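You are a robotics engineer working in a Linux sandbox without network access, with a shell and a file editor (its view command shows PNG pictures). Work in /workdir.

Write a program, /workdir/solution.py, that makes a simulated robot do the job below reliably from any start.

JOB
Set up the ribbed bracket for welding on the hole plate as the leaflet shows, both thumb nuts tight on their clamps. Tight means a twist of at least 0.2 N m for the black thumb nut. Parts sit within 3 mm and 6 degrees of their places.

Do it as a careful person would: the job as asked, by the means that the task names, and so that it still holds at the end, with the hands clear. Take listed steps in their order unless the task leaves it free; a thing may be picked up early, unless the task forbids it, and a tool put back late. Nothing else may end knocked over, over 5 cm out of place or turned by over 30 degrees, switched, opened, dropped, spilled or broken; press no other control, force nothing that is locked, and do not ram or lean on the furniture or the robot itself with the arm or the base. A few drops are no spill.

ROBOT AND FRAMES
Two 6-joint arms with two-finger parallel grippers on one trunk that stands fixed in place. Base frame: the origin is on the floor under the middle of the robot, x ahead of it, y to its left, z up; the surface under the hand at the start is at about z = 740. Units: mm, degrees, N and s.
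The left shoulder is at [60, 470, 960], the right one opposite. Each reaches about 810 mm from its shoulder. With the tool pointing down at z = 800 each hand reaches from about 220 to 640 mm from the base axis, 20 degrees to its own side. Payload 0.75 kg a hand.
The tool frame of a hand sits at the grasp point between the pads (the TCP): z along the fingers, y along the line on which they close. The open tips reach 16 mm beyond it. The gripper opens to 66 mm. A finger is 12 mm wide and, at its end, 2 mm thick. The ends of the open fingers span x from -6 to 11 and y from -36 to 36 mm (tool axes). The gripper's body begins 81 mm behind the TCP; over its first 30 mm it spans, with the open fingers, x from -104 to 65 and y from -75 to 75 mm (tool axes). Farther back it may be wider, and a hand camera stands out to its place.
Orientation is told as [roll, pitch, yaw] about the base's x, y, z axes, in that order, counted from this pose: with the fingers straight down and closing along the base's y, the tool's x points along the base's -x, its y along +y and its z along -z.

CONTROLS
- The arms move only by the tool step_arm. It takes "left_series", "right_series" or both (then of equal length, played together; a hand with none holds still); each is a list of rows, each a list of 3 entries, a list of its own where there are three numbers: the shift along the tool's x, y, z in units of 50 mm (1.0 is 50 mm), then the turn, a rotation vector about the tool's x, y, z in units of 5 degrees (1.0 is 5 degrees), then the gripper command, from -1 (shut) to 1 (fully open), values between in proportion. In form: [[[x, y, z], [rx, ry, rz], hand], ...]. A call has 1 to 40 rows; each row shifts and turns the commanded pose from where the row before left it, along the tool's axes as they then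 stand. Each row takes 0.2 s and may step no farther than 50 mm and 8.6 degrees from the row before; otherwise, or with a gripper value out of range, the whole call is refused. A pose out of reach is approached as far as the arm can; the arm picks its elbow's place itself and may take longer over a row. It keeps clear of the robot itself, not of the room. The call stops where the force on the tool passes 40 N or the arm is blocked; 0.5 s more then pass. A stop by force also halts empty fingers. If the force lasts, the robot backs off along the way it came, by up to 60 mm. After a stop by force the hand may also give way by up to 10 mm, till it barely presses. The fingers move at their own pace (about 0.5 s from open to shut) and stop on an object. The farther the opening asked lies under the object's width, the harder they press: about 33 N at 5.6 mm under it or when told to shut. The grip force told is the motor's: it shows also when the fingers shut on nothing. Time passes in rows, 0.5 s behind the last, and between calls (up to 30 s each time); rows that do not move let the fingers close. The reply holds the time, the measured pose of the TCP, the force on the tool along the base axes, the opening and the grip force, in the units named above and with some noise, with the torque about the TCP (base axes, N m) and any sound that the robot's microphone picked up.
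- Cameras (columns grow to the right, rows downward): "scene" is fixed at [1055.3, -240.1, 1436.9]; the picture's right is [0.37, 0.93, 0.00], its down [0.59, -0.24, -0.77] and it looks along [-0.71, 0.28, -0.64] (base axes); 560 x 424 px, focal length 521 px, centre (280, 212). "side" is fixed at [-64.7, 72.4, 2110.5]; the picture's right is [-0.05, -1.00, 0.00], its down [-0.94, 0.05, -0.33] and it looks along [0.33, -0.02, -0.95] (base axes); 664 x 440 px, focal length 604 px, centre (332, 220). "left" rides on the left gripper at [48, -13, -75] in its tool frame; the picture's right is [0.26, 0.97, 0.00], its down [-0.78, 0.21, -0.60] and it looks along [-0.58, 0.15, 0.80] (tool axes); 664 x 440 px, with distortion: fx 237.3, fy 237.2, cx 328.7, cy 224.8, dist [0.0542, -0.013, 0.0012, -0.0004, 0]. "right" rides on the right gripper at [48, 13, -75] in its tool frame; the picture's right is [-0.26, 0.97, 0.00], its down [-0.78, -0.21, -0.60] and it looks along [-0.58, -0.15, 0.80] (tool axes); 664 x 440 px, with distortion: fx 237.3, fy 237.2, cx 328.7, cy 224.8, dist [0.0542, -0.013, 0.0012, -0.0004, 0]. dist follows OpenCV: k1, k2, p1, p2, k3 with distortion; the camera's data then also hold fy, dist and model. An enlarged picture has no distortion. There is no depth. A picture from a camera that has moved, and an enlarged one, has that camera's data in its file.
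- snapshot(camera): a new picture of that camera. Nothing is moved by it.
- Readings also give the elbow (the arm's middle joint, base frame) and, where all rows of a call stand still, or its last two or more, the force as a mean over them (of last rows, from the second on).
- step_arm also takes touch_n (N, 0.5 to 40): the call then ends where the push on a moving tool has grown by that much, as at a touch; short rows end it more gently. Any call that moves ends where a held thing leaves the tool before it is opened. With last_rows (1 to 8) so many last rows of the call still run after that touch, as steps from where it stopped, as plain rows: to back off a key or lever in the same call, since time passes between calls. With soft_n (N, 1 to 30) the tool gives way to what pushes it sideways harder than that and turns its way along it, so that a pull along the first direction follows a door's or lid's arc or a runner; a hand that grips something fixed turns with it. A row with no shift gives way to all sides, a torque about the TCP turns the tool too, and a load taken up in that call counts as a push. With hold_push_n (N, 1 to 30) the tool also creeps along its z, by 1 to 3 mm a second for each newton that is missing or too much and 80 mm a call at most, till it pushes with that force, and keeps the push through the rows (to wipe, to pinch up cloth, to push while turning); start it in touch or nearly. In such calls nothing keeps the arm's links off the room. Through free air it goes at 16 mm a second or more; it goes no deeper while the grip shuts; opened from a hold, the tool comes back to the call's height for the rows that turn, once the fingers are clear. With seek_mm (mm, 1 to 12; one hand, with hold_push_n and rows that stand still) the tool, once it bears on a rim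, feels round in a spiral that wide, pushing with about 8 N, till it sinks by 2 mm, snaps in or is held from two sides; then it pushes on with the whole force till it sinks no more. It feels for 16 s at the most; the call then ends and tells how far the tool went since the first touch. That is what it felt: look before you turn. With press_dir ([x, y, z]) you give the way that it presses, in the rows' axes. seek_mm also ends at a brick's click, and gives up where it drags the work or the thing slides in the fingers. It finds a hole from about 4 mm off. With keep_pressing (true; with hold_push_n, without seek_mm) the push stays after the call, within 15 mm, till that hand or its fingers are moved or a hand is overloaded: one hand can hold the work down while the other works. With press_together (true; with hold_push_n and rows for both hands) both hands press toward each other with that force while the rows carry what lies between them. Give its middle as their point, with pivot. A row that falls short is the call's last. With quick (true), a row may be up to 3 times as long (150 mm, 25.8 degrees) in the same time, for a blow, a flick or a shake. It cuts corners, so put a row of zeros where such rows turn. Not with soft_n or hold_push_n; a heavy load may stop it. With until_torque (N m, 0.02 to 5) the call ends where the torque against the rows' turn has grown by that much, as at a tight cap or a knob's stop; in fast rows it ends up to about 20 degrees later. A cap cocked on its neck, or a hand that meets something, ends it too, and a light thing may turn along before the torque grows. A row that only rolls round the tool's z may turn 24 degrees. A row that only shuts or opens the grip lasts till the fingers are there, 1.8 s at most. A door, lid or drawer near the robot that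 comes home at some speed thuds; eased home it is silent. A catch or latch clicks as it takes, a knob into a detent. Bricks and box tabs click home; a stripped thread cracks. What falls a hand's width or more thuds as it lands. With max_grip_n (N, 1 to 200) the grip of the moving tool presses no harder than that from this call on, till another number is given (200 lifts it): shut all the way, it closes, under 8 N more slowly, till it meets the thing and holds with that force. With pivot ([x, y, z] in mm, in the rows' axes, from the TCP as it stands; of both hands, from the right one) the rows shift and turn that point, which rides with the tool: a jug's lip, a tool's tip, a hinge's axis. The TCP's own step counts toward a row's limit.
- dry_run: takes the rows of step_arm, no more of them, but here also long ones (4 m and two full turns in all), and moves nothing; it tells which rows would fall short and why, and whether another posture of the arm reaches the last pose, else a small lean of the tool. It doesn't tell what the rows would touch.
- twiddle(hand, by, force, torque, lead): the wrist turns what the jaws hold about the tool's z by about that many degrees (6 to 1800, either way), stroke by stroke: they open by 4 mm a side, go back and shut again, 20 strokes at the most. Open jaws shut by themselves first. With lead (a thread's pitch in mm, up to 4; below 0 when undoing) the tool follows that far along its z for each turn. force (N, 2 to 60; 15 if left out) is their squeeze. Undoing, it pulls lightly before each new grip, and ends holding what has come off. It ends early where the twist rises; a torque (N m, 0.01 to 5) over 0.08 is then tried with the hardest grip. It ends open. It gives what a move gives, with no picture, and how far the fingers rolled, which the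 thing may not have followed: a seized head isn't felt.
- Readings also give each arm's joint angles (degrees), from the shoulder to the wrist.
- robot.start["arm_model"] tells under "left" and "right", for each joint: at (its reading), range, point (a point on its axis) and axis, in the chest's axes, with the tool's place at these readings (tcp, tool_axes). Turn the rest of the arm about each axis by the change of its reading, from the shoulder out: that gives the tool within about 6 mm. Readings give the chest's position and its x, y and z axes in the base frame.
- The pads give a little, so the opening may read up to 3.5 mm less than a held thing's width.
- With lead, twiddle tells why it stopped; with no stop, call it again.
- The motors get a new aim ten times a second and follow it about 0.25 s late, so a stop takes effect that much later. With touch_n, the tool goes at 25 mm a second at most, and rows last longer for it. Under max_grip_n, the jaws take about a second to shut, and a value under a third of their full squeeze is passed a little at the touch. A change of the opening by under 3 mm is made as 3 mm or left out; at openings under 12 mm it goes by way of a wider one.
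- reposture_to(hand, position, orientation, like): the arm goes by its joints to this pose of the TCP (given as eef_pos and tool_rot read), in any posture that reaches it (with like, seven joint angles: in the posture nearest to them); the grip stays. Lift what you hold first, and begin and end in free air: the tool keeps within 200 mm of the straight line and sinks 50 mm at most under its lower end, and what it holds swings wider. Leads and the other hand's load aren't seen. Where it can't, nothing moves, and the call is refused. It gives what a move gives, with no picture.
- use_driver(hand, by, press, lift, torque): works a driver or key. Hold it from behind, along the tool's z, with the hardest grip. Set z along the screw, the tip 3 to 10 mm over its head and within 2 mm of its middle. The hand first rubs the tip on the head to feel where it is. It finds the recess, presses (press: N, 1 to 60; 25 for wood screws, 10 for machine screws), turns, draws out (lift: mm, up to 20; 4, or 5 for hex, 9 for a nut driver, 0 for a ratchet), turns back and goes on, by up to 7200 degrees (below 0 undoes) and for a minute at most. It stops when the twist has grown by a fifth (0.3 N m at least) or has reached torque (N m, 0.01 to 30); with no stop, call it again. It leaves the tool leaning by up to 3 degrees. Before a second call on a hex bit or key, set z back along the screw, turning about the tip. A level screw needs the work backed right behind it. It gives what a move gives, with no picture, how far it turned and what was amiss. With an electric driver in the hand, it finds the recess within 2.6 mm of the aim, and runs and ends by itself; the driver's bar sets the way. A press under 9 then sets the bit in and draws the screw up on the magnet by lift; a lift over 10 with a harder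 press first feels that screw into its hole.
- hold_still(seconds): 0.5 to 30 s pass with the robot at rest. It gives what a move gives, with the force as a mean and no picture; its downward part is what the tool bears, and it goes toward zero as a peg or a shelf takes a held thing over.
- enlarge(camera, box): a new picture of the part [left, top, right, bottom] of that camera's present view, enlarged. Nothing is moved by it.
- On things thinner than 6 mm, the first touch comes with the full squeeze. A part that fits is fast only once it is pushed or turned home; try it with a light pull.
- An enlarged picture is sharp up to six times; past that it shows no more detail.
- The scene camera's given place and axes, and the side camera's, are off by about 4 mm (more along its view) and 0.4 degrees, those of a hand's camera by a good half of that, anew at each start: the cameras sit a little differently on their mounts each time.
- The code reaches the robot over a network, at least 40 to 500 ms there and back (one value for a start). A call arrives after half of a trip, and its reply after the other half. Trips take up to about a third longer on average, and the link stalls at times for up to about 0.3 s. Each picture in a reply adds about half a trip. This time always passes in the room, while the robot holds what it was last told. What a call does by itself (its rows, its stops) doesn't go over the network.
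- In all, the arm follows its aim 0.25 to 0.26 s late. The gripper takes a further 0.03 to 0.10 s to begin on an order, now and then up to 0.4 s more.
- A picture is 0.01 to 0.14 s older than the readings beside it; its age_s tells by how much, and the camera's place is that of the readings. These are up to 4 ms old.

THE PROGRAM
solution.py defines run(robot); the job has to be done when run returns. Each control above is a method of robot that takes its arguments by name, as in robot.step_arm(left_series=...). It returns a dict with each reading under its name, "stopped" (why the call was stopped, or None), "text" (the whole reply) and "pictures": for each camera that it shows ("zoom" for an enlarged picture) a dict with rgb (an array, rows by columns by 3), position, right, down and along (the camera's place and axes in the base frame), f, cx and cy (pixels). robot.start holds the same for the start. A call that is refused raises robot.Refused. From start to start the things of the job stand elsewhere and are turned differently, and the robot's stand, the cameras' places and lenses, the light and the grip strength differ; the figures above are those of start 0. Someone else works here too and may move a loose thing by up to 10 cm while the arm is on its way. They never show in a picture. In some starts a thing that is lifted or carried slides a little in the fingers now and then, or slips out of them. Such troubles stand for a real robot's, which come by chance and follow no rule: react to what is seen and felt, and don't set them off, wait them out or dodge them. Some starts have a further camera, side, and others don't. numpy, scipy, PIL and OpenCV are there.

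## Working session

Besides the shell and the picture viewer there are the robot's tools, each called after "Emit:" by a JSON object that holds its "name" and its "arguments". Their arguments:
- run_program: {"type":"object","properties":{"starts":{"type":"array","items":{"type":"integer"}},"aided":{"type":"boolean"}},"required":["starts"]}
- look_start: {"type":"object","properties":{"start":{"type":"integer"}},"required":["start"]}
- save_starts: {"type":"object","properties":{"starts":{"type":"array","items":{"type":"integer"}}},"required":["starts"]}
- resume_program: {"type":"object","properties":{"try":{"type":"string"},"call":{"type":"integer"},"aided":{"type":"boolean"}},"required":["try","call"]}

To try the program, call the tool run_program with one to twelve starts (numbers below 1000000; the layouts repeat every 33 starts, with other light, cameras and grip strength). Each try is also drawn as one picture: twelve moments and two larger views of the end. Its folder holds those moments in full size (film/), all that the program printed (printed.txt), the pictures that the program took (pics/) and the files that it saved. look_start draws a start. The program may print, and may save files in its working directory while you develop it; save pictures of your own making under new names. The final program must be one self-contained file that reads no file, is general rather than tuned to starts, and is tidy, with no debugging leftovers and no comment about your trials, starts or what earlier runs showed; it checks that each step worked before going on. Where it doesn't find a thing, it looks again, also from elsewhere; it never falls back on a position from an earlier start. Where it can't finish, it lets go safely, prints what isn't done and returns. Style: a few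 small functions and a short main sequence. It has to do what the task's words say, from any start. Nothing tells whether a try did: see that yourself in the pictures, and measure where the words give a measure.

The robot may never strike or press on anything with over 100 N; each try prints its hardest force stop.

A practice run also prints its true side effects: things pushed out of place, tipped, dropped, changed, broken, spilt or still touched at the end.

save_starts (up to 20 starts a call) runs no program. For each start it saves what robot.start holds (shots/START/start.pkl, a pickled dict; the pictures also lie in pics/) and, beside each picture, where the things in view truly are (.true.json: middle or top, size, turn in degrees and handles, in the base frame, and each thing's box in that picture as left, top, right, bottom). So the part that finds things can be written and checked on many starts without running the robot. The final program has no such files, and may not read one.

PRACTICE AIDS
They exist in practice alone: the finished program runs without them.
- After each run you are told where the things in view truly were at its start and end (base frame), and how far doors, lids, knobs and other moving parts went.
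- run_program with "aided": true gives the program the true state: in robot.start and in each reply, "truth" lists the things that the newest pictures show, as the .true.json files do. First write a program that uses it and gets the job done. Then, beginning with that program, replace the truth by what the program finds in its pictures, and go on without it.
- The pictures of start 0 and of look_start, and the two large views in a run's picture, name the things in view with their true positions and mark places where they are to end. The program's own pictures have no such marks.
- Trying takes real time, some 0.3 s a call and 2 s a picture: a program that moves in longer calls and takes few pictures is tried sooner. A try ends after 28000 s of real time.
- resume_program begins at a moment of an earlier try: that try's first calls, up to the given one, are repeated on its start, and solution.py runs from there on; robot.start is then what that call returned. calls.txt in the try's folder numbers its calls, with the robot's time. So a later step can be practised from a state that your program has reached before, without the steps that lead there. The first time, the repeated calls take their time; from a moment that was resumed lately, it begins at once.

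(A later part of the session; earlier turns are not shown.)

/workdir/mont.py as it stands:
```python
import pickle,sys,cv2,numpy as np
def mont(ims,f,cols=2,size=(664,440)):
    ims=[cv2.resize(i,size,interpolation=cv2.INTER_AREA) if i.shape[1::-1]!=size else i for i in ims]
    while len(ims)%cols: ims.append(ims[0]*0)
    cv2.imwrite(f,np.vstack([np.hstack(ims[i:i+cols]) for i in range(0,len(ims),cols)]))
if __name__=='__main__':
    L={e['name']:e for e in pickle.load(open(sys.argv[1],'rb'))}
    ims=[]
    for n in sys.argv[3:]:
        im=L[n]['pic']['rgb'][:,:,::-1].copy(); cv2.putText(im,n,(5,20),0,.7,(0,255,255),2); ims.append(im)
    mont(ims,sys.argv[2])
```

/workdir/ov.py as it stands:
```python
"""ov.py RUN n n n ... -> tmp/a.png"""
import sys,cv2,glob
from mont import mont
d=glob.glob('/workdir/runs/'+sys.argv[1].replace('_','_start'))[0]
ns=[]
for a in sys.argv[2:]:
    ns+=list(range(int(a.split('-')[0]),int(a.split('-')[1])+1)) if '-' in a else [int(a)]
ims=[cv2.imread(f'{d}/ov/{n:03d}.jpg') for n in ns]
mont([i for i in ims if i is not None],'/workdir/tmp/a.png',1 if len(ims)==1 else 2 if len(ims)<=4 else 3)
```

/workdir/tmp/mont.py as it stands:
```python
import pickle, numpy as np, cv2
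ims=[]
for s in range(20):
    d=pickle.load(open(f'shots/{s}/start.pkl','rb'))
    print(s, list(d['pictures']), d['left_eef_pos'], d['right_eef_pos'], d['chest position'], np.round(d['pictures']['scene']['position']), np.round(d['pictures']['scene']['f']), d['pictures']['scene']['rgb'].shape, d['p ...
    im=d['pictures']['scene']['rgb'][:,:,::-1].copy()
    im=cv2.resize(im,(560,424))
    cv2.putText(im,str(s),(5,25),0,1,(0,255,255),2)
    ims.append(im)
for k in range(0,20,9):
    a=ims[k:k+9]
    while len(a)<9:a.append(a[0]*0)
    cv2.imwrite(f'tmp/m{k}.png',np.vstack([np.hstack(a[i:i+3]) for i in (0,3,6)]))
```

```bash
cd /workdir && cat src/g_plan.py src/e_cell.py
```

```text
# ---------------------------------------------------------------- planning grasps and routes

HOVER = 45.0
DETOUR = 6.0  # what it counts for to change hands, or to set a part down on the way
PROBES = np.array([turn(2, yaw) @ turn(1, pitch) @ DOWN @ shift(*[5 * np.sign(pitch), 0, 0] - TIP) for yaw in range(0, 360, 15)
                   for pitch in (-50, -40, -30, -20, 20, 30, 40, 50)])  # the shut fingertips' lowest edge at the origin


def tool_costs(arm, tools, openings, relief):
    """What speaks against each pose of the tool: a lean, awkward joints and, given a relief, little room."""
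    lean = angle(tools[..., :3, 2], -UP)
    costs = np.where(lean < 60, (lean / 35) ** 2, np.inf)
    good = np.isfinite(costs)
    costs[good] += (strain(arm.solve(tools[good])) + strain(arm.solve(shift(0, 0, HOVER) @ tools[good]))) / 2
    good = np.isfinite(costs)
    if relief and good.any():
        openings, tools = np.broadcast_to(openings, good.shape)[good], tools[good]
        room = np.concatenate([(relief.room(apply(tools[k:k + 100], gripper_skin(openings[k:k + 100]))) - SKIN_ROOM).min(1)
                               for k in range(0, len(tools), 100)])
        costs[good] += np.where(room > 0.3, 3 * ramp(-room, -4, 0) ** 2, np.inf) + into_leaflet(*arm.balls(arm.solve(tools))) / 15
    return costs


def grasp_costs(arm, kind, pose, grasps, relief, taking, side=0):
    """For each grasp of a part that is taken from or left in a pose: the least cost over its symmetries, and the tool's pose.

    With a side, the whole gripper has to keep to that half of the part.
    """
    local = kind.turns[:, None] @ [grasp.approach if taking else grasp.pose for grasp in grasps]
    costs = tool_costs(arm, pose @ local, [grasp.opening for grasp in grasps], relief)
    if side:
        costs[(side * apply(local, HULL)[..., 0]).min(-1) < 2.5] = np.inf
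    if kind is NUT and pose[2, 3] > 10:
        costs = np.max([np.roll(costs, -k, 0) for k in range(-4, 1)], 0)
    best = costs.argmin(0), np.arange(len(grasps))
    return costs[best], pose @ local[best]


def pick_cost(cell, kind, pose, relief):
    """What speaks against taking a part from a pose, for the better arm."""
    return min((grasp_costs(arm, kind, pose, kind.grasps, relief, True)[0] + kind.costs).min() for arm in cell.arms)


def finish_costs(cell, arm, part, place, grasps):
    """The costs and the poses of the tool for letting a part go in its place."""
    relief = cell.relief(part, also=[(part.kind.shape, place)])
    costs, tools = grasp_costs(arm, part.kind, shift(0, 0, part.kind.drop) @ place, grasps, relief, False)
    return costs, shift(0, 0, -part.kind.drop) @ tools


def built_before(kind):
    """The bodies that stand on the hole plate by the time a kind of part is due."""
    return [(earlier.shape, place) for earlier, places in itertools.takewhile(lambda step: step[0] is not kind, LEAFLET) for place in places]


def hemmed_in(cell, part):
    """Whether what is built before a part is due would make it hard to take from where it lies."""
    now, later = (pick_cost(cell, part.kind, part.pose, cell.relief(also=also)) for also in ([], built_before(part.kind)))
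    return later > 5 and later >= now + 2


def meeting_poses(arm, kind):
    """Poses low over the table in which a large part can pass from the arm to the other one."""
    middle = apply(arm.base, np.zeros(3))[1]
    return [shift(x, middle + y, 50) @ turn(2, yaw - 90 * arm.side) for x in (-170, -140, -110) for y in (-50, 0, 50)
            for yaw in range(-40, 41, 20) if kind.flat]


def resting_poses(cell, part, arm):
    """Poses on free spots of the table in front of the robot."""
    kind, relief, spots = part.kind, cell.relief(part), apply(arm.base, grid((270, -200), (560, 201), 12))
    spots[:, 2] = TABLE
    for rest in kind.rests:
        for yaw in [0] if spins_freely(kind, rest) else range(0, 360, 45):
            attitude = turn(2, yaw) @ rest
            corners = apply(attitude, thinned(kind.shape.solid, 60))
            covered = spots[:, None] + np.vstack([corners, corners + 12 * unit(corners)])
            free = spots[((relief.height(covered, -1) <= TABLE) & (covered[..., 0] > TABLE_AREA[0, 0] + 25)).all(1)]
            for ideal in apply(arm.base, [(360, 0, 740), (400, 120, 740), (400, -120, 740)]) if len(free) else ():
                yield shift(*free[norm(free - ideal, axis=1).argmin()]) @ attitude


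class Leg:
    """A planned move of a part by one arm with one grasp, as far as the pose `end` of the tool."""

    def __init__(self, cost, arm=None, grasp=None, end=None, then=None):
        self.cost, self.arm, self.grasp, self.end, self.then = cost, arm, grasp, end, then


def detour(cell, part, arm, grasps, so_far, finishes, aloft, pose, relief):
    """The best way on by a stopover, aloft or on the table, for an arm that holds a part in one of the grasps."""
    kind = part.kind
    costs, tools = grasp_costs(arm, kind, shift(0, 0, 3) @ pose, grasps, relief, False, -aloft)
    best, onward = np.argmin(so_far + costs), np.inf
    for taker in [arm.other] if aloft else cell.arms:
        useful = np.flatnonzero(np.isfinite(finishes[taker]))
        if len(useful) and np.isfinite(so_far + costs).any():
            takes, _ = grasp_costs(taker, kind, pose, [kind.grasps[k] for k in useful], relief, True, aloft)
            onward = min(onward, (takes + finishes[taker][useful]).min())
    rolls = 0 if aloft or np.allclose(pose[2, :3], kind.rests[0][2, :3]) and kind not in (WEB, RIB) else DETOUR
    return Leg(DETOUR + rolls + so_far[best] + costs[best] + onward, arm, grasps[best], tools[best], "hand over" if aloft else "set down")


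def best_detour(cell, part, place, options, to_beat):
    """The best move to a stopover on the way to the place; with no place, to where the part is easy to take again."""
    kind, best = part.kind, to_beat
    finishes = {arm: kind.costs + (0 if place is None else finish_costs(cell, arm, part, place, kind.grasps)[0]) for arm in cell.arms}
    trials = [(*option, finishes, False, pose) for option in options for pose in resting_poses(cell, part, option[0])]
    trials += [(*option, finishes, True, pose) for option in options for pose in meeting_poses(option[0], kind) if place is not None]
    bounds = np.array([detour(cell, part, *trial, None).cost for trial in trials])
    for k in np.argsort(bounds)[:25]:
        if bounds[k] + 1 < best.cost:
            leg = detour(cell, part, *trials[k], cell.relief(part, also=[(kind.shape, trials[k][-1]), *built_before(kind)]))
            best = min(best, leg, key=lambda leg: leg.cost)
    return best


def best_leg(cell, part, place, options):
    """The best next move, out of options (arm, grasps, their costs so far): to the part's place or to a stopover."""
    best = Leg(np.inf)
    for arm, grasps, so_far in options if place is not None else ():
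        costs, tools = finish_costs(cell, arm, part, place, grasps)
        k = np.argmin(so_far + costs)
        best = min(best, Leg(so_far[k] + costs[k], arm, grasps[k], tools[k], "fit"), key=lambda leg: leg.cost)
    if best.cost > DETOUR + 4 and not engaged(part, place):
        best = best_detour(cell, part, place, options, best)
    return best if best.arm or place is None else best_leg(cell, part, None, options)


def plan_carry(cell, arm, place):
    """The next leg for the part that an arm holds."""
    return best_leg(cell, arm.part, place, [(arm, [arm.grasp.slipped(inv(arm.hold))], np.zeros(1))])


def plan_pick(cell, part, place, arms, side=0):
    """The first leg for a part that one of the arms has yet to take, and the pose of the tool that takes it."""
    kind, relief, options, tools = part.kind, cell.relief(part, also=[part.body]), [], {}
    for arm in arms:
        costs, poses = grasp_costs(arm, kind, part.pose, kind.grasps, relief, True, side)
        costs += kind.costs + part.failures * RANDOM.random(len(costs))
        useful = np.flatnonzero(np.isfinite(costs))
        tools.update({(arm, kind.grasps[k]): poses[k] for k in useful})
        if len(useful):
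            options.append((arm, [kind.grasps[k] for k in useful], costs[useful]))
    leg = best_leg(cell, part, place, options) if options else Leg(np.inf)
    return leg, tools.get((leg.arm, leg.grasp))


def towed(kind, pose, hole, pull):
    """Where a part ends up when it is pulled along by a hole: its other end trails."""
    lever = 1.7 * (hole - apply(pose, kind.shape.middle)) * [1, 1, 0]
    skew = np.arctan2(np.cross(lever, pull)[2], lever @ pull)
    swing = np.degrees(skew - 2 * np.arctan(np.tan(skew / 2) * np.exp(-norm(pull) / norm(lever)))) if norm(lever) > 30 else 0
    return motion(np.r_[pull, 0, 0, swing], hole) @ pose


def slide_cost(kind, poses, relief):
    """What speaks against sliding a part through the poses: things in its way or near it, or coming off what bears it."""
    points = apply(np.array(poses), thinned(kind.shape.solid, 400))
    points[..., 2] += np.quantile(relief.height(points[0]) - points[0, :, 2], 0.99)
    blocked, brushed, borne = ((relief.height(points, level) > points[..., 2] + higher).mean(1) for level, higher in ((0, 3), (2, 3), (0, -3)))
    leaflet = into_leaflet(points)
    if blocked.max() > blocked[0] + 0.01:
        return np.inf
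    return 60 * (brushed.max() - brushed[0]) + 5 * (1 - borne.min() / borne[0]) + (leaflet.max() - leaflet[0]) / 10


def tows_from(cell, kind, pose, relief):
    """Ways to pull a part on from a pose: the cost, where it ends up, and (arm, pose of the tool, hole, pull)."""
    corners = apply(pose, kind.shape.corners)
    for hole, way, length in itertools.product(apply(pose, kind.holes), circle(2)[::2], (15, 30, 50, 85)):
        pulls = np.outer(np.linspace(0, length, 6), [*way, 0])
        poses, may_tip = [towed(kind, pose, hole, pull) for pull in pulls], np.ptp(corners[:, :2] @ way) < 1.8 * kind.height
        pushes = ramp((apply(pose, kind.shape.middle) - hole) @ pulls[-1], 0, 2000)
        cost = slide_cost(kind, poses, relief) + length / 50 + 5 * may_tip + pushes
        if np.isfinite(cost):
            tools = np.array([shift(*hole + pull) @ PROBES for pull in pulls[[0, -1]]])
            costs = np.array([tool_costs(arm, tools, 0, relief).max(0) for arm in cell.arms])
            arm, probe = np.unravel_index(costs.argmin(), costs.shape)
            if np.isfinite(costs.min()):
                yield cost + costs.min() / 2, poses[-1], (cell.arms[arm], tools[0, probe], hole, pulls[-1])


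def plan_tow(cell, part):
    """If a part is very hard to take, the first of up to three pulls that get it to a better spot."""
    kind, relief, chains, plan = part.kind, cell.relief(part), [(0, part.pose, None)], None
    to_beat = pick_cost(cell, kind, part.pose, cell.relief()) + min(part.failures, 3) - DETOUR
    for pulls in range(3):
        if to_beat < 5 + 3 * pulls or part.pose[2, 2] < 0.9:
            break
        chains = [(so_far + cost + (2 + part.failures) * RANDOM.random(), end, first or tow)
                  for so_far, pose, first in chains for cost, end, tow in tows_from(cell, kind, pose, relief)]
        for so_far, end, first in chains:
            if so_far < to_beat and (total := so_far + pick_cost(cell, kind, end, relief)) < to_beat:
                to_beat, plan = total, first
        chains = [chains[k] for k in RANDOM.permutation(len(chains))[:20]]
    return plan


# ---------------------------------------------------------------- the work cell: room, ways and viewpoints

SIGHT = unit(np.array([-0.3, 0, 1]))  # a ray of the hand's camera that passes well clear of the fingers
ATTITUDES = (turn(2, np.arange(0, 360, 15))[:, None, None] @ turn(1, np.arange(1, 82, 10))[:, None]
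             @ turn(2, np.arange(0, 360, 30)) @ DOWN).reshape(-1, 4, 4)
ROBOT_STAND = [(0, 0, 368, 2000, 835), (60, 470, 270, 260, 870), (60, -470, 270, 260, 870)]  # base frame: x, y, sizes, top
BULGES = [np.array([0, -lift - 0.55 * pull, 0.5 * lift + pull, 0, 0.5 * lift - 0.45 * pull, 0])
          for lift in (0, 10, 22) for pull in (0, 15, 40)]


class Relief:
    """The heights of all that stands on the table, on a grid of 1 mm; loose things may reach up to the floor anywhere."""
    LOW, SIZE, MARGINS = np.array([-460, -620]), np.array([800, 1240]), (0, 2, 4, 7, 12)

    def __init__(self, bodies, base, floor):
        heights = np.full(self.SIZE, TABLE, np.float32)
        stand = [(*apply(base, (x, y, 0))[:2], length, width, top + base[2, 3] - TABLE) for x, y, length, width, top in ROBOT_STAND]
        for x, y, length, width, height in FURNITURE + stand:
            (x0, x1), (y0, y1) = self.index(outline(length, width, 0, x, y)[[2, 0]])
            heights[x0:x1 + 1, y0:y1 + 1] = TABLE + height
        for shape, pose in bodies:
            points = apply(pose, shape.solid)
            np.maximum.at(heights, self.index(points), points[:, 2] + 0.2)
        self.levels = [cv2.morphologyEx(heights, cv2.MORPH_CLOSE, np.ones((3, 3)))]
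        for grow in np.diff(self.MARGINS):
            self.levels.append(cv2.dilate(self.levels[-1], cv2.getStructuringElement(cv2.MORPH_ELLIPSE, (2 * grow + 1,) * 2)))
        self.wide = np.maximum(cv2.dilate(heights, np.ones((81, 81))), floor)

    def index(self, points):
        return tuple(np.moveaxis((points[..., :2] - self.LOW + 0.5).clip(0, self.SIZE - 1).astype(int), -1, 0))

    def height(self, points, level=0):
        return self.levels[level][self.index(points)]

    def room(self, points):
        """How far each point is from the nearest thing, up to 12 mm; below zero inside one."""
        index, inner = self.index(points), (-np.inf, *self.MARGINS)
        return np.min([np.maximum(points[..., 2] - level[index], least + 0.9) for level, least in zip(self.levels, inner)], 0).clip(None, 12)

    def too_low(self, centres, radii):
        """By how much balls must rise to pass safely over everything."""
        return (self.wide[self.index(centres)] + radii + 3 - centres[..., 2]).max(-1).clip(0)


def into_leaflet(centres, radii=0.0):
    """How deep balls reach into the space where the leaflet may lean."""
    x, y, z = np.moveaxis(centres, -1, 0)
    return (np.min([(x - 160) * 0.866 - (z - TABLE) * 0.5, 300 - abs(y), 260 - z], 0) + radii).max(-1).clip(0)


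class Cell:
    """The two arms and all that is known of the parts."""

    def __init__(self, robot):
        self.robot, self.arms = robot, [Arm(robot, "left"), Arm(robot, "right")]
        self.arms[0].other, self.arms[1].other = self.arms[::-1]
        self.parts = [Part(kind) for kind, places in LEAFLET for _ in places]
        self.phantoms = {}

    def lying(self, *but):
        """The parts that are known to lie or stand somewhere."""
        return [part for part in self.parts if part.pose is not None and part not in (*but, *(arm.part for arm in self.arms))]

    def fixture(self, *but):
        return [(HOLE_PLATE, SAME)] + [part.body for part in self.lying(*but) if part.place is not None]

    def bodies(self, *but):
        return [(HOLE_PLATE, SAME)] + [part.body for part in self.lying(*but)]

    def rule_out(self, part, for_good=True):
        """Give up the belief that a part lies where it was seen; a pose that is listed twice is not taken up again."""
        self.phantoms.setdefault(part.kind, []).extend([part.pose] * (1 + for_good))
        part.lose()

    def relief(self, *but, also=()):
        floor = TABLE + max((part.kind.height for part in self.parts if part.place is None), default=0)
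        return Relief([*self.bodies(*but), *also], motion(self.arms[0].errors[:6]) @ self.arms[0].base, floor)

    def too_near(self, arm, q):
        """By how much postures of an arm come too near the other arm."""
        (centres, radii), (others, other_radii) = arm.balls(q), arm.other.balls(arm.other.q)
        return (radii[:, None] + other_radii + 20 - norm(centres[..., None, :] - others, axis=-1)).max((-1, -2)).clip(0)

    def way(self, arm, tool):
        """Paths up, across and down to a pose of the tool, no higher over things than need be."""
        relief, shares = self.relief(), np.linspace(0, 1, 41)[:, None]
        arcs = within_range(arm.q + shares * (arm.solve(tool) - arm.q) + np.sin(np.pi * shares) * np.array(BULGES)[:, None])
        balls = arm.balls(arcs)
        too_low = relief.too_low(*balls)
        best = np.argmin((too_low / 200 + into_leaflet(*balls) + self.too_near(arm, arcs)).sum(1) + norm(BULGES, axis=1))
        tools = arm.frames(arcs[best])[:, 6]
        along = np.r_[0, np.cumsum(norm(np.diff(tools[:, :3, 3], axis=0), axis=1))]
        tools[:, 2, 3] += (too_low[best] - 0.6 * abs(along - along[:, None])).max(1)
        return [within_range(path) for path in (arm.line(arm.pose, tools[0]), arm.solve(tools), arm.line(tools[-1], tool))]

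    def rise(self, arm):
        """Lift a hand clear of everything, and make sure of its commanded pose."""
        rise = self.way(arm, arm.pose)[0]
        arm.follow(paced(rise, 15), free=False)
        if not arm.in_step:
            arm.reposture(rise[-1])

    def travel(self, arm, tool, polite=False):
        """Bring the tool to a pose; the other arm is parked first, unless this one is to be polite."""
        if not polite:
            self.park(arm.other)
        if not arm.in_step:
            self.rise(arm)
        arm.follow(np.vstack([paced(path, 45 if arm.part is None else 30) for path in self.way(arm, tool)]))

    def park(self, arm):
        if abs(arm.q - PARKED).max() > 3:
            self.travel(arm, arm.frames(PARKED)[6], polite=True)

    def viewpoint(self, arm, target, distances, dislike):
        """A pose of the tool from which its camera sees the target, or None; dislike(rays, postures) ranks them."""
        tools, rays = np.repeat(ATTITUDES, len(distances), 0), np.repeat(ATTITUDES[:, :3, :3] @ SIGHT, len(distances), 0)
        further = np.tile(distances, len(ATTITUDES))
        tools[:, :3, 3] = target - tools[:, :3, :3] @ arm.mount[:3, 3] - further[:, None] * rays
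        q = arm.solve(tools)
        cost = strain(q) + dislike(rays, q) + abs(further - distances[0]) / 60 + abs(q - arm.q).max(1) / 60
        best = np.argsort(cost)[:min(np.isfinite(cost).sum(), 600)]
        balls = arm.balls(q[best])
        clear = self.relief().too_low(*balls) + into_leaflet(balls[0], balls[1] + 15) + self.too_near(arm, q[best]) == 0
        return tools[best[clear][0]] if clear.any() else None

    def look(self, arm, points):
        """A view of the points from where the hand is."""
        picture = arm.picture(points)
        return View(picture, arm.pose @ arm.mount, arm.blocks()[:len(FINGER_BLOCKS)] + arm.other.blocks())

    def go_and_look(self, arm, points, distances, dislike):
        self.park(arm.other)
        tool = self.viewpoint(arm, points.mean(0), distances, dislike)
        if tool is None:
            return None
        try:
            self.travel(arm, tool)
        except Mishap:
            self.rise(arm)
            return None
        return self.look(arm, points)


def looking_down(rays, q):
    return angle(rays, -UP) / 10


def looking_along(way, roll=None):
    return lambda rays, q: angle(rays, unit(np.array(way))) / 8 + (0 if roll is None else abs(q[:, 5] - roll) / 20)


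# ---------------------------------------------------------------- finding the station and learning the arms

def station_views(cell, area):
    """Views in the base frame and how far off they may be: from the fixed cameras first, then from the hands."""
    for camera in ("scene", "side"):
        if camera in cell.robot.start["pictures"]:
            pose = camera_pose(cell.robot.start["pictures"][camera])
            yield View(picture_of(cell.robot, camera, pose, area), pose), doubt(6, (0.5, 0.5, 3))
    for arm in cell.arms:
        view = cell.go_and_look(arm, apply(arm.base, area), (420, 480), looking_down)
        cell.park(arm)
        if view:
            view.pose = inv(arm.base) @ view.pose
            yield view, doubt(15, 3)


def find_station(cell):
    """Find the hole plate roughly, and so the station's frame."""
    spots = grid((380, -220), (660, 180), 8, 765)
    for view, spread in station_views(cell, np.c_[outline(420, 690, 0, 520, -20), [765] * 4]):
        guesses = [pose for _, pose in sweep(view, HOLE_PLATE, turn(2, np.arange(-12, 13, 4)), spots, 8)[:4]]
        found, guess = max(((fit(view, [(HOLE_PLATE, g)], g[:3, 3], spread), g) for g in guesses), key=lambda pair: pair[0].score)
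        note("station", "", found, view, [(HOLE_PLATE, guess)])  #D
        if found.score > 0.42:
            pose = found.motion @ guess
            for arm in cell.arms:
                arm.base = inv(shift(*pose[:3, 3]) @ turn(2, rotvec(pose[:3, :3])[2]))
            return
    raise Mishap("the hole plate was not found")


def calibrate(cell, arm):
    """Learn the arm's errors by looking at the hole plate from several sides."""
    side, seen = -arm.side, 0
    looks = [((0.2, 0.2 * side, -1), None, 300), ((0.3, 0.3 * side, -1), 80 * side, 240), ((0.4, side, -0.7), None, 330),
             ((1, 0.1 * side, -0.8), -70 * side, 260), ((0.1, 0.5 * side, -1), -150 * side, 230),
             ((0.5, 0.5 * side, -1), None, 200), ((0.3, 0, -1), None, 380), ((0, 0.6 * side, -1), None, 380)]
    for way, roll, distance in looks:
        distances = (distance, distance + 60, distance + 120) if seen else (360, 420)
        view = cell.go_and_look(arm, HOLE_PLATE.corners * (1.05 if seen else 1.3), distances, looking_along(way, roll))
        seen += bool(view and arm.register(view, cell.fixture()))
        if seen == 6:
            break
    if seen < 3:
        raise Mishap(f"the {arm.name} hand's camera does not make out the hole plate")


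def wake_up(cell):
    for arm in cell.arms:
        arm.reposture(PARKED)
        arm.grip(OPEN)
        for waist in (10, 20, -10, 0):
            if arm.find_fingertips():
                break
            arm.reposture(PARKED + [waist * arm.side, 0, 0, 0, -waist, 0])
    find_station(cell)


def survey_views(cell, arm):
    """Views from above, till nearly all of the arm's half of the table has been seen twice."""
    spots = grid(*TABLE_AREA, 20, TABLE + 10)
    spots = spots[(arm.side * spots[:, 1] > 0) & (into_leaflet(spots[:, None] - [50, 0, 0]) == 0)]
    patches, nearness = spots[:, None] + np.c_[circle(24)[::10], np.zeros(4)], np.exp(-(norm(spots - spots[:, None], axis=2) / 90) ** 2)
    owed = np.where((abs(spots[:, 1]) < 480) & (spots[:, 0] < 220), 2, 1)
    while (need := nearness @ owed.clip(0) ** 2).max() > 11:
        target = np.argmax(need * RANDOM.uniform(0.9, 1, len(spots)))
        view = cell.go_and_look(arm, np.c_[outline(240, 240), np.zeros(4)] + spots[target], (330, 400, 480), looking_down)
        owed -= (nearness[target] > 0.9) | (view.sees(patches).all(1) if view else nearness[target] > 0.6)
        if view:
            yield view
```

```bash
cd /workdir && cat src/d_arm.py
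```

```text
# ---------------------------------------------------------------- the arms

UPPER_ARM, FOREARM = 305.8, 300.0
AXES, LINKS = (2, 1, 1, 0, 1, 0), (0, 0, UPPER_ARM, FOREARM, 0, 0)
HAND = frame([[0, 0, 1], [0, 1, 0], [-1, 0, 0]], (199.8, 0, 0))
JOINT_LOW, JOINT_HIGH = np.array([-110, -150, 19, -135, 11, -162]), np.array([110, -9.5, 152, 135, 119, 162])
JOINT_EASE = np.array([10, 10, 40, 50, 22, 30])
PARKED = np.array([0.0, -100, 105, 0, 85, 0])
MASSES = [(1, 200, 0.8), (2, 170, 0.7), (5, 80, 0.8)]  # link, mm along it, kg
BALLS = np.array([(1, x, 0, 0, 55) for x in range(60, 310, 60)] + [(2, x, 0, 0, 42) for x in range(50, 301, 50)]
                 + [(6, 0, 0, -2, 37), (6, 0, 0, -150, 48), (6, -75, 0, -112, 46)]
                 + [(6, 0, y, z, 42) for y in (-36, 36) for z in (-48, -90)])  # link, place on it, radius
SAG = np.array([0, 0.15, 0.135, 0.9, 0.5, 0])  # degrees per N m of the arm's own weight
GIVE = np.array([1.3, 0.28, 0.15, 1.0, 1.0, 5.5])  # degrees per N m of load
FRICTION = np.array([0.14, 0.15, 0.33, 0.12, 0.13, 0.07])  # degrees by which a joint trails
FRICTION_RISE = np.array([0, 0.09, 0, 0, 0, 0])  # more of them per N m
MODEL_DOUBT = np.r_[8, 8, 8, 0.15, 0.15, 0.6, [2.0] * 6, 0, 0.05, 0.08, 0.15, 0.15, 0, 2, 2, 2, 0.4, 0.4, 0.4]
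LOCAL_DOUBT = np.r_[[0.4] * 3, [0.12] * 3]


def chain(q):
    """The frames of the six joints and of the tool, from the shoulder."""
    frames = [SAME]
    for axis, link, degrees in zip(AXES, LINKS, np.moveaxis(q, -1, 0)):
        frames.append(frames[-1] @ shift(link, 0, 0) @ turn(axis, degrees))
    return np.stack([*frames[1:], frames[-1] @ HAND], -3)


def joints_for(tool):
    """The inverse of chain; out of reach the elbow comes out straight."""
    wrist = tool @ inv(HAND)
    x, y, z = np.moveaxis(wrist[..., :3, 3], -1, 0)
    reach = np.sqrt(x * x + y * y + z * z).clip(10, UPPER_ARM + FOREARM - 0.01)
    lift = np.arctan2(z, np.hypot(x, y)) + np.arccos((UPPER_ARM ** 2 + reach ** 2 - FOREARM ** 2) / (2 * UPPER_ARM * reach))
    bend = np.arccos((reach ** 2 - UPPER_ARM ** 2 - FOREARM ** 2) / (2 * UPPER_ARM * FOREARM))
    waist = np.arctan2(y, x)
    m = turn(1, np.degrees(lift - bend)) @ turn(2, -np.degrees(waist)) @ wrist
    return np.degrees(np.stack([waist, -lift, bend, np.arctan2(m[..., 1, 0], -m[..., 2, 0]),
                                np.arccos(m[..., 0, 0].clip(-1, 1)), np.arctan2(m[..., 0, 1], m[..., 0, 2])], -1))


def torques(q, load):
    """Gravity's torques on the joints in N m: of the arm's own weight, and of a load in kg at the tool."""
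    frames = chain(q)
    levers = np.stack([np.cross(UP, frames[..., k, :3, axis]) for k, axis in enumerate(AXES)], -2) * -0.00981

    def weight_at(link, along):
        point = frames[..., link, :3, 3] + along * frames[..., link, :3, 0]
        return ((point[..., None, :] - frames[..., :6, :3, 3]) * levers).sum(-1) * (np.arange(6) <= link)
    return sum(kg * weight_at(link, along) for link, along, kg in MASSES), load * weight_at(6, 0)


def strain(q):
    """How awkward a posture is: 0 at ease, endless beyond the joints' useful range."""
    room = np.minimum(q - JOINT_LOW, JOINT_HIGH - q)
    return np.where((room < 0).any(-1), np.inf, 3 * (ramp(-room, -JOINT_EASE, 0) ** 2).sum(-1))


def within_range(q):
    """Postures cut back to the joints' range; an arm that is too straight keeps its aim."""
    missing = (JOINT_LOW[2] - 2 - q[..., 2:3]).clip(0)
    return (q + missing * [0, -0.5, 1, 0, -0.5, 0]).clip(JOINT_LOW - 2, JOINT_HIGH + 2)


def stairs(start, path, straight):
    """A path in pieces such that, where the elbow is straighter than given, it waits while the shoulder rises.

    If it bent at the same time, the friction of the two joints would read as a blow on the tool.
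    """
    steps = np.diff(path, axis=0, prepend=[start])
    hard, pieces = (steps[:, 1] < -0.01) & (steps[:, 2] > 0.01) & (path[:, 2] < straight), []
    for rows in np.split(np.arange(len(path)), np.flatnonzero(np.diff(hard)) + 1):
        piece, before = path[rows], path[rows[0]] - steps[rows[0]]
        if hard[rows[0]]:
            pieces.append(piece + np.outer(piece[:, 2] - before[2], [0, 0, -1, 0, np.cos(np.radians(before[3])), 0]))
            piece = paced(np.array([pieces[-1][-1], piece[-1]]), 20)
        pieces.append(piece)
    return pieces


def paced(path, pace):
    """A path of the joints cut into rows of at most pace mm, with a gentle start and stop."""
    tools = chain(path)[:, 6]
    steps = inv(tools[:-1]) @ tools[1:]
    rows = np.maximum(norm(steps[:, :3, 3], axis=1) / pace, norm(rotvec(steps[:, :3, :3]), axis=1) / 7.5)
    lengths = np.r_[0, np.cumsum(rows + 1e-9)]
    count = min(int(lengths[-1]) + 3, int(3 * lengths[-1]) + 1)
    speeds = np.minimum(np.minimum(np.arange(count), np.arange(count)[::-1]) + 1, 3)
    return np.stack([np.interp(np.cumsum(speeds) / speeds.sum() * lengths[-1], lengths, joint) for joint in path.T], 1)


def between(start, end, shares):
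    step = gap(start, end)
    return np.array([frame(rot(share * step[3:]) @ start[:3, :3], start[:3, 3] + share * step[:3]) for share in shares])


class Arm:
    """One arm: a model of where its tool truly is, and a controller that allows for its sag and friction."""

    def __init__(self, robot, name):
        self.robot, self.name, self.side = robot, name, 1 if name == "left" else -1
        self.shoulder = shift(60, 470 * self.side, 960)
        self.base = shift(-500, 0, -765)
        self.command = self.part = self.grasp = self.hold = self.first_hold = self.other = None
        self.errors, self.covariance = np.zeros(30), np.diag(np.r_[MODEL_DOUBT, LOCAL_DOUBT] ** 2)
        self.trim, self.opening, self.load = np.zeros(6), OPEN, 0.0
        self.read(robot.start)
        self.checked_at, self.in_step = self.q, False
        self.mount = self.told_mount = inv(self.reading) @ camera_pose(robot.start["pictures"][name])

    def call(self, control, **arguments):
        """Use one of the robot's controls and take both arms' readings from the reply."""
        try:
            reply = getattr(self.robot, control)(**arguments)
        except self.robot.Refused as refusal:
            raise Mishap(f"the {self.name} arm refused a move: {refusal}")
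        self.read(reply)
        self.other.read(reply)
        short = "out of reach" in reply["text"]
        if reply["stopped"] or short:
            self.command = self.shoulder @ chain(self.q - SAG * torques(self.q, 0)[0])[6]
            self.trim, self.in_step = np.zeros(6), False
        for arm in (self, self.other):
            if arm.part and arm.width < arm.grasp.width / 2 - 0.5:
                part = arm.forget_part()
                part.lose()
                raise Mishap(f"the {part.kind.name} slipped out of the fingers")
        if short:
            raise Mishap(f"the {self.name} arm cannot reach there")
        if reply["stopped"]:
            raise Halt(f"the {self.name} arm was stopped: {reply['stopped']}")

    def take_part(self, part, hold):
        self.part, self.hold, self.first_hold = part, hold, hold

    def forget_part(self):
        """Note that the held part is now on its own, where the hand has it."""
        part, self.part, self.load = self.part, None, 0.0
        part.pose = self.pose @ self.hold
        return part

    def read(self, reply):
        axes = Rotation.from_euler("xyz", reply[self.name + "_tool_rot"], degrees=True).as_matrix()
        self.reading = frame(axes, reply[self.name + "_eef_pos"]) @ DOWN
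        self.q = joints_for(inv(self.shoulder) @ self.reading)
        self.width, self.force = reply[self.name + "_gripper_width"], np.array(reply[self.name + "_contact_force"])
        self.twist = reply[self.name + "_torque"][2]

    def bends(self, q, errors):
        return errors[6:12] + errors[12:18] * sum(torques(q, self.load))

    def frames(self, q, errors=None):
        """Where the joints and the tool truly are at these readings."""
        errors = self.errors if errors is None else errors
        frames = motion(errors[:6]) @ self.base @ self.shoulder @ chain(q + self.bends(q, errors))
        frames[..., 6, :, :] = frames[..., 6, :, :] @ motion(errors[18:24] + errors[24:])
        return frames

    @property
    def pose(self):
        return self.frames(self.q)[6]

    def solve(self, tool):
        """The readings at which the tool truly has this pose."""
        errors = self.errors
        true = joints_for(inv(motion(errors[:6]) @ self.base @ self.shoulder) @ tool @ inv(motion(errors[18:24] + errors[24:])))
        q = true - self.bends(true - errors[6:12], errors)
        return np.where(true[..., 2:3] < 5, true, q)

    def balls(self, q):
        """Centres and radii of balls that cover the arm and what it holds."""
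        held = apply(self.hold, thinned(self.part.kind.shape.corners, 16)) if self.part else []
        balls = np.vstack([BALLS, *((6, *point, 12) for point in held)])
        frames = self.frames(q)[..., balls[:, 0].astype(int), :3, :]
        return (frames @ np.c_[balls[:, 1:4], np.ones(len(balls))][..., None])[..., 0], balls[:, 4]

    def blocks(self):
        """Sets of corners that cover the gripper and the forearm."""
        pose, cube = self.pose, 36 * np.array(list(itertools.product((-1, 1), repeat=3)))
        return ([apply(pose, corners + [0, side * self.width / 2, 0]) for corners, side in BLOCKS]
                + [centre + cube for centre in self.balls(self.q)[0][:11]])

    def picture(self, points):
        return picture_of(self.robot, self.name, self.pose @ self.mount, points)

    def find_fingertips(self):
        """Learn how the camera truly sits on the hand, from its own open fingertips."""
        tips = Fingertips()
        view = View(self.picture(apply(self.pose, tips.edges[:, :3] * 1.2)), self.told_mount)
        found = fit(view, [(tips, SAME)], self.told_mount[:3, 3], doubt(2.5, 0.25))
        note("fingertips", self.name, found, view, [(tips, SAME)])  #D
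        self.mount = inv(found.motion) @ self.told_mount
        return found.score > 0.6

    def sighting(self, errors, camera):
        """The step by which the world would seem moved, seen from the camera's pose, if the model had these errors."""
        return gap(SAME, camera @ inv(self.frames(self.q, errors)[6] @ self.mount))

    def sighting_rates(self, errors, camera):
        here = self.sighting(errors, camera)
        return np.array([self.sighting(errors + nudge, camera) - here for nudge in np.eye(30) * 0.01]).T / 0.01

    def register(self, view, bodies, others=(), least=0.4):
        """Fit the known bodies in the view; if they are there, correct the view's pose and the arm's model."""
        fade = np.r_[np.ones(24), [np.exp(-norm(self.q - self.checked_at) / 25)] * 6]
        start, covariance = self.errors * fade, self.covariance * np.outer(fade, fade)
        covariance[24:, 24:] += np.diag(LOCAL_DOUBT ** 2 * (1.1 - fade[24:] ** 2))
        rates = self.sighting_rates(start, view.pose)
        spread = 1.5 * np.linalg.cholesky(rates @ covariance @ rates.T)
        found = fit(view, bodies, np.zeros(3), spread, others)
        note("register", self.name, found, view, bodies, others)  #D
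        if found.score < least or found.count < 60:
            return False
        errors, noise = start, spread @ inv(found.weight) @ spread.T
        for _ in range(3):
            rates = self.sighting_rates(errors, view.pose)
            gain = covariance @ rates.T @ inv(rates @ covariance @ rates.T + noise)
            errors = start + gain @ (spread @ found.step - self.sighting(errors, view.pose) + rates @ (errors - start))
        self.errors, self.covariance, self.checked_at = errors, covariance - gain @ rates @ covariance, self.q
        view.pose = inv(found.motion) @ view.pose
        return True

    def reposture(self, q):
        """Go to a posture through free air; after that the commanded pose is known, unless the move was stopped."""
        self.command, self.trim, self.in_step = self.shoulder @ chain(self.neutral(q))[6], np.zeros(6), True
        angles = Rotation.from_matrix((self.command @ DOWN)[:3, :3]).as_euler("xyz", degrees=True)
        like = np.insert(q * [-self.side, 1, 1, -self.side, 1, -self.side] + [0, 78.8, 11.2, 0, 0, 0], 2, 0)
        with suppress(Halt):
            self.call("reposture_to", hand=self.name, position=self.command[:3, 3].tolist(), orientation=angles.tolist(), like=like.tolist())

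    def neutral(self, q, press=0.0):
        """The order that balances the arm at q, pressing down with so many newtons."""
        own, load = torques(q, self.load - press / 9.81)
        return q - SAG * own - GIVE * load

    def order(self, aims):
        """Send the arm through these joint orders, a row each."""
        rows, grip = [], float(2 * self.opening / OPEN - 1)
        for aim in self.shoulder @ chain(np.array(aims))[:, 6]:
            aim = motion(self.trim, aim[:3, 3]) @ aim
            step = gap(SAME, inv(self.command) @ aim)
            for pose in between(self.command, aim, np.linspace(0, 1, int(max(norm(step[:3]) / 49, norm(step[3:]) / 8.5)) + 2)[1:]):
                step, self.command = gap(SAME, inv(self.command) @ pose), pose
                rows.append([(step[:3] / 50).tolist(), (step[3:] / 5).tolist(), grip])
        for first in range(0, len(rows), 40):
            self.call("step_arm", **{self.name + "_series": rows[first:first + 40]})

    def stirred(self, path):
        """For each joint, how surely it has to move to follow a path."""
        return np.tanh((abs(path - self.q).max(0) / 0.1) ** 3)

    def lead(self, path, press=0.0):
        """Lead the joints along a path, ahead of them by their friction.

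        While the shoulder raises a load, an idle elbow leans into its friction the same way, or the load would read far too large.
        """
        ways = np.tanh(np.diff(path, axis=0, prepend=[self.q]) / 0.02)
        ways[-1] = np.tanh((path[-1] - (path[-4] if len(path) > 3 else self.q)) / 0.02)
        friction = FRICTION + FRICTION_RISE * abs(sum(torques(path, self.load)))
        ways *= self.stirred(path)
        if self.load > 0.15:
            ways[(ways[:, 1] < -0.5) & (ways[:, 2] < 0.5) & (path[:, 2] < 55), 2] = -1 if self.in_step else -1.6
        aims = self.neutral(path, press) + friction * ways
        self.order([*aims, aims[-1]])

    def learn(self, aim, stirred):
        """Trim later orders by a share of what the joints that moved through free air have missed their aim by."""
        miss = (aim - self.q).clip(-2, 2)
        step = (miss - (0.6 if self.in_step else 0.3) * miss.clip(-1, 1)) * stirred
        self.trim = self.trim + gap(*chain(np.array([self.q, self.q + step]))[:, 6])

    def follow(self, path, free=True, press=0.0):
        """Go along a path of the joints, more gently after a stop; in free air, learn from where they land."""
        before = self.q  #D
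        stirred = self.stirred(path)
        for stops in range(4):
            try:
                for piece in stairs(self.q, path, 44 + 15 * stops):
                    self.lead(piece, press)
                break
            except Halt:
                if stops == 3:
                    raise
                path = paced(np.vstack([self.q, path[norm(path - self.q, axis=1).argmin():]]), 15 - 5 * stops)
        trace(self, before, path, free)  #D
        if free:
            self.learn(path[-1], stirred)

    def line(self, start, end):
        return self.solve(between(start, end, np.linspace(0, 1, 12)))

    def move(self, tool, pace=30.0, free=True, press=0.0):
        """Move the tool in a straight line."""
        path = self.line(self.pose, tool)
        if abs(path - path.clip(JOINT_LOW, JOINT_HIGH)).max() > 6:
            raise Mishap(f"the {self.name} arm cannot reach there")
        self.follow(paced(path, pace), free, press)

    def settle(self, tool, points, sideways, upward, free=True):
        """Nudge the tool till the points on it are that near their places; tells the miss as a share of that."""
        for tries_left in (3, 2, 1, 0):
            misses = abs(apply(tool, points) - apply(self.pose, points))
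            miss = max(norm(misses[:, :2], axis=1).max() / sideways, misses[:, 2].max() / upward)
            note("settle", self.name, tries_left, miss, gap(self.pose, tool))  #D
            if miss < 1 or not tries_left:
                return miss
            self.move(tool, 10, free)

    def relax(self):
        """Stay, with no more push on the joints than bears the arm and its load."""
        self.order([self.neutral(self.q)])

    def grip(self, opening):
        """Set the opening, and wait till the fingers are there or have met something."""
        self.opening, before = opening, self.width
        for _ in range(3):
            with suppress(Halt):
                if abs(self.width - opening) > 2:
                    self.call("step_arm", **{self.name + "_series": [[[0, 0, 0], [0, 0, 0], float(2 * opening / OPEN - 1)]]})
                if abs(self.width - before) > 1:
                    return
```

```bash
cd /workdir && cat lg.sh && W=260 ./lg.sh 031_61 125 165 "settle|option|trace" | head -120
```

```text
#!/bin/bash
# lg.sh RUN_START FROM TO [exclude-regex]: log lines between two call numbers
awk -v a=$2 -v b=$3 '{n=substr($1,2)+0; if (n>=a && n<=b) print}' /workdir/runs/${1/_/_start}/log.txt | grep -Ev "${4:-option}" | sed -E 's/ cpu[0-9]+//; s/ +/ /g; s/\[ /[/g; s/np.float64//g; s/array//g; s/stopped in (row [0-9]+).*limit at 40 N.*/\1 40N/' | cut -c1-${W:-170}
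[125 t281] sink locating pin 0.00 -2.50 -0.29 0 [0.18 0.31 0. 0.14 0.07 -0. ]
[130 t286] register left #37 score 0.81 n477 [-0.01 0.58 0.23 0.05 -0.08 0.03]
[130 t286] confirm locating pin #38 score 0.86 n120 [0.23 -0.08 0.06 -0.03 0.02 0. ]
[130 t286] confirmed locating pin [0.24 0.07] <[0, -75, 1] y-7.0 t0> <[0, 75, 1] y76.0 t0>
[130 t286] CHECKPOINT copper plate call 130
[130 t286] plan copper plate 2.90 ('right', 'fit', ([0., 0., 2.]), 56, 26, 30)
[133 t296] close copper plate #39 score 0.72 n466 [-0.21 0.56 -1.06 0.47 -3.11 0.13]
[137 t304] gripped right 55.90 56 [0.42 0.38 -2.25 0.22 -0.06 -0.04]
[139 t306] held copper plate #40 score 0.74 n333 [-0.27 -0.25 0.22 -0.07 0.6 0.11]
[139 t306] held copper plate #41 score 0.75 n333 [-0.2 -0.28 0.2 -0.1 0.96 0.09]
[139 t306] leg copper plate inf None
[139 t306] MISHAP the copper plate cannot be brought to its place <[-146, -214, 20] y-83.0 t4>
[141 t310] leg copper plate inf None
[141 t310] MISHAP the copper plate cannot be brought to its place <[-146, -214, 29] y-83.0 t4>
[144 t316] DROPPING copper plate [-146.09 -212.64 -2.38]
[153 t331] plan copper plate 3.32 ('right', 'fit', ([7., 0., 2.]), 56, 31, 35)
[155 t336] close copper plate #42 score 0.74 n474 [0.11 0.5 -1.71 0.93 -2.77 0.25]
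[159 t344] gripped right 55.90 56 [0.55 1.57 -2.58 0.53 -0.07 -0.06]
[161 t347] held copper plate #43 score 0.70 n321 [-0.48 0.74 -0. 0. 0.5 -0.09]
[161 t347] held copper plate #44 score 0.72 n325 [-0.35 0.6 -0.2 -0.13 0.89 -0.13]
[161 t347] leg copper plate inf None
[161 t347] MISHAP the copper plate cannot be brought to its place <[-144, -211, 19] y-82.0 t4>
[163 t350] leg copper plate inf None
[163 t350] MISHAP the copper plate cannot be brought to its place <[-143, -211, 29] y-82.0 t4>
```

```bash
cd /workdir && W=260 ./lg.sh 031_40 138 166 "option" | head -150
```

```text
[138 t288] register right #35 score 0.68 n642 [0.48 0.64 0.57 0.02 -0.15 -0.01]
[138 t288] held copper plate #36 score 0.81 n340 [-0.23 1.04 0.15 -3.23 -0.1 0.1 ]
[138 t288] held copper plate #37 score 0.82 n340 [-0.23 1.19 0.19 -3.28 -0.14 0.11]
[138 t288] settle right 3 6.49 [0.52 -3.63 -11.83 2.68 0.48 0.12]
[140 t292] settle right 2 2.20 [-0.47 -2.67 -4.2 -0.59 0.39 -0.18]
[141 t293] settle right 1 2.18 [-0.26 -2.6 -4. -0.68 0.3 -0.04]
[142 t294] settle right 0 1.09 [0.03 -0.96 -2.4 -0.15 0.09 0.1 ]
[143 t294] register right #38 score 0.67 n623 [-0.07 -0.19 -0.07 -0.07 -0.03 -0.02]
[143 t294] held copper plate #39 score 0.34 n331 [-0.26 0.48 0.61 -0.55 0. 2.42]
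[143 t294] held copper plate #40 score 0.80 n315 [-0.29 2.6 1.44 -14.28 -0.45 0.32]
[143 t294] settle right 3 8.46 [0. -2.36 -4.17 10.84 0.43 -0.13]
[144 t296] settle right 2 1.33 [1.34 -0.68 -1.49 0.08 0.03 0.24]
[145 t297] settle right 1 0.73 [0.64 -0.69 -1.15 -0.14 -0.05 -0.03]
[146 t299] sink copper plate 3.95 25.18 31.15 0 [0.25 2.21 -0.07 0.35 0.06 0.03]
[147 t300] sink copper plate 3.95 28.65 31.37 2.50 [-0.65 1.25 -0.07 0.35 0.14 0. ]
[148 t301] sink copper plate 3.95 28.87 30.02 5.00 [0.05 2.01 -0.05 0.23 0.2 -0.13]
[149 t302] sink copper plate 3.95 27.52 30.07 2.50 [-0.05 2.03 -0.07 0.35 0.14 0. ]
[150 t303] sink copper plate 3.95 27.57 29.93 5.00 [-0.05 1.83 -0.05 0.26 -0.01 0.06]
[151 t303] register right #41 score 0.65 n523 [0.11 0.27 0.09 -0.06 -0.06 -0.06]
[151 t303] held copper plate #42 score 0.26 n355 [-0.97 -1.54 1.59 -4.74 0.12 0.47]
[151 t303] held copper plate #43 score 0.56 n308 [-0.6 1.88 0.59 -13.32 -0.05 -0.38]
[151 t303] held copper plate #44 score 0.58 n307 [-0.48 2.13 0.49 -13.37 0.38 -0.41]
[151 t303] inserted copper plate 4.67 48.65 3.95
[153 t305] register right #45 score 0.60 n449 [0.04 0.37 0.4 0.06 -0.13 -0.02]
[153 t305] held copper plate #46 score 0.21 n340 [-0.11 -0.35 -1.26 -2.01 -0.37 0.06]
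[153 t305] held copper plate #47 score 0.60 n226 [0.72 1.49 2.76 -13.03 -0.25 0.5 ]
[153 t305] held copper plate #48 score 0.58 n236 [0.95 2.48 2.06 -12.92 0.55 0.45]
[153 t305] settle right 3 10.41 [0.34 -1.36 -0.38 13.34 -0.32 -0.32]
[154 t307] STOPPED step_arm row 5 40N
[155 t309] settle right 2 5.33 [-4.34 5.7 -2.19 1.38 -0.55 0.13]
[156 t310] STOPPED step_arm stopped in row 4 (right hand): the force on the tool passed its limit at 48 N (the readings are from after the stop); the commanded pose is now the measured one
[157 t311] settle right 1 5.76 [-4.79 6.14 -3.35 0.88 -0.69 0.16]
[158 t312] STOPPED step_arm stopped in row 4 (right hand): the force on the tool passed its limit at 51 N (the readings are from after the stop); the commanded pose is now the measured one
[159 t314] STOPPED step_arm row 3 40N
[160 t315] settle right 0 5.84 [-4.8 6.47 -3.97 0.68 -0.78 0.07]
[161 t315] register right #49 score 0.59 n311 [0.29 -0.15 -0.34 -0. -0.08 0.13]
[161 t315] held copper plate #50 score 0.27 n263 [-0.04 0.79 -1.8 -4.4 0.03 2.16]
[161 t315] held copper plate #51 score 0.50 n242 [-0.48 3.82 -1.26 -6.61 0.25 2.03]
[161 t315] held copper plate #52 score 0.81 n218 [0.1 6.33 -0.86 -7.44 0.76 2.62]
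[161 t315] settle right 3 6.53 [-4.89 -0.05 -4.35 8.14 -1.55 -2.39]
[162 t317] STOPPED step_arm stopped in row 3 (right hand): the force on the tool passed its limit at 80 N (the readings are from after the stop); the commanded pose is now the measured one
[163 t318] STOPPED step_arm stopped in row 4 (right hand): the force on the tool passed its limit at 47 N (the readings are from after the stop); the commanded pose is now the measured one
[163 t318] CAUGHT the copper plate slipped out of the fingers
[163 t318] MISHAP the copper plate slipped out of the fingers <[-26, 4, 2] y69.0 t0>
```

```bash
cd /workdir && W=220 ./lg.sh 031_40 100 139 "option|settle|sink" | head -60; python3 ov.py 031_40 36 40 44 52
```

```text
[106 t230] CHECKPOINT locating pin call 106
[106 t230] plan locating pin 0.00 ('left', 'fit', ([0., 0., 40.]), 16, 0, 0)
[109 t240] close locating pin #21 score 0.84 n169 [0.9 0.22 -0.05 0.13 -0.16 0. ]
[112 t245] gripped left 15.00 16 [0.63 0.43 0.31 -0.22 0.05 0.06]
[114 t247] held locating pin #22 score 0.89 n117 [0.09 0.03 -0.02 -0.49 0.18 0.01]
[114 t247] held locating pin #23 score 0.89 n117 [0.09 0.03 -0.01 -0.5 0.18 0.02]
[114 t247] leg locating pin 0.00 fit
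[116 t251] register left #24 score 0.79 n486 [-0.07 0.48 -0.34 -0.03 -0.13 -0.06]
[116 t251] held locating pin #25 score 0.82 n101 [0.2 -0.01 -0.02 -0.37 0.2 0. ]
[116 t251] held locating pin #26 score 0.82 n103 [0.21 -0.01 -0.04 -0.38 0.21 0.01]
[118 t253] register left #27 score 0.79 n458 [0. -0.06 0.15 -0. -0.02 0.03]
[118 t253] held locating pin #28 score 0.79 n104 [0.17 0.03 -0.01 -0.37 0.18 -0. ]
[118 t253] held locating pin #29 score 0.80 n99 [0.18 0.03 -0.03 -0.38 0.2 -0. ]
[127 t264] register left #30 score 0.83 n614 [0. 0.12 -0.11 0. 0.03 -0.04]
[127 t264] confirm locating pin #31 score 0.91 n111 [-0.27 -0. 0.48 -0.04 -0.03 0. ]
[127 t264] confirmed locating pin [0.28 0.48] <[-3, -70, 21] y-4.0 t15> <[0, 75, 1] y-149.0 t0>
[127 t264] CHECKPOINT copper plate call 127
[127 t264] plan copper plate 2.93 ('right', 'fit', ([0., 0., 2.]), 56, 30, 30)
[130 t273] close copper plate #32 score 0.81 n473 [-0.36 0.11 -0.61 0. -0.37 0.14]
[134 t279] gripped right 56.00 56 [0.01 0.09 -0.17 0.07 -0.1 0.13]
[136 t281] held copper plate #33 score 0.80 n332 [0.16 0.53 -0.6 0.01 -0.34 -0. ]
[136 t281] held copper plate #34 score 0.80 n331 [0.14 0.59 -0.63 -0.01 -0.41 -0. ]
[136 t281] leg copper plate 1.60 fit
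[138 t288] register right #35 score 0.68 n642 [0.48 0.64 0.57 0.02 -0.15 -0.01]
[138 t288] held copper plate #36 score 0.81 n340 [-0.23 1.04 0.15 -3.23 -0.1 0.1 ]
[138 t288] held copper plate #37 score 0.82 n340 [-0.23 1.19 0.19 -3.28 -0.14 0.11]
```

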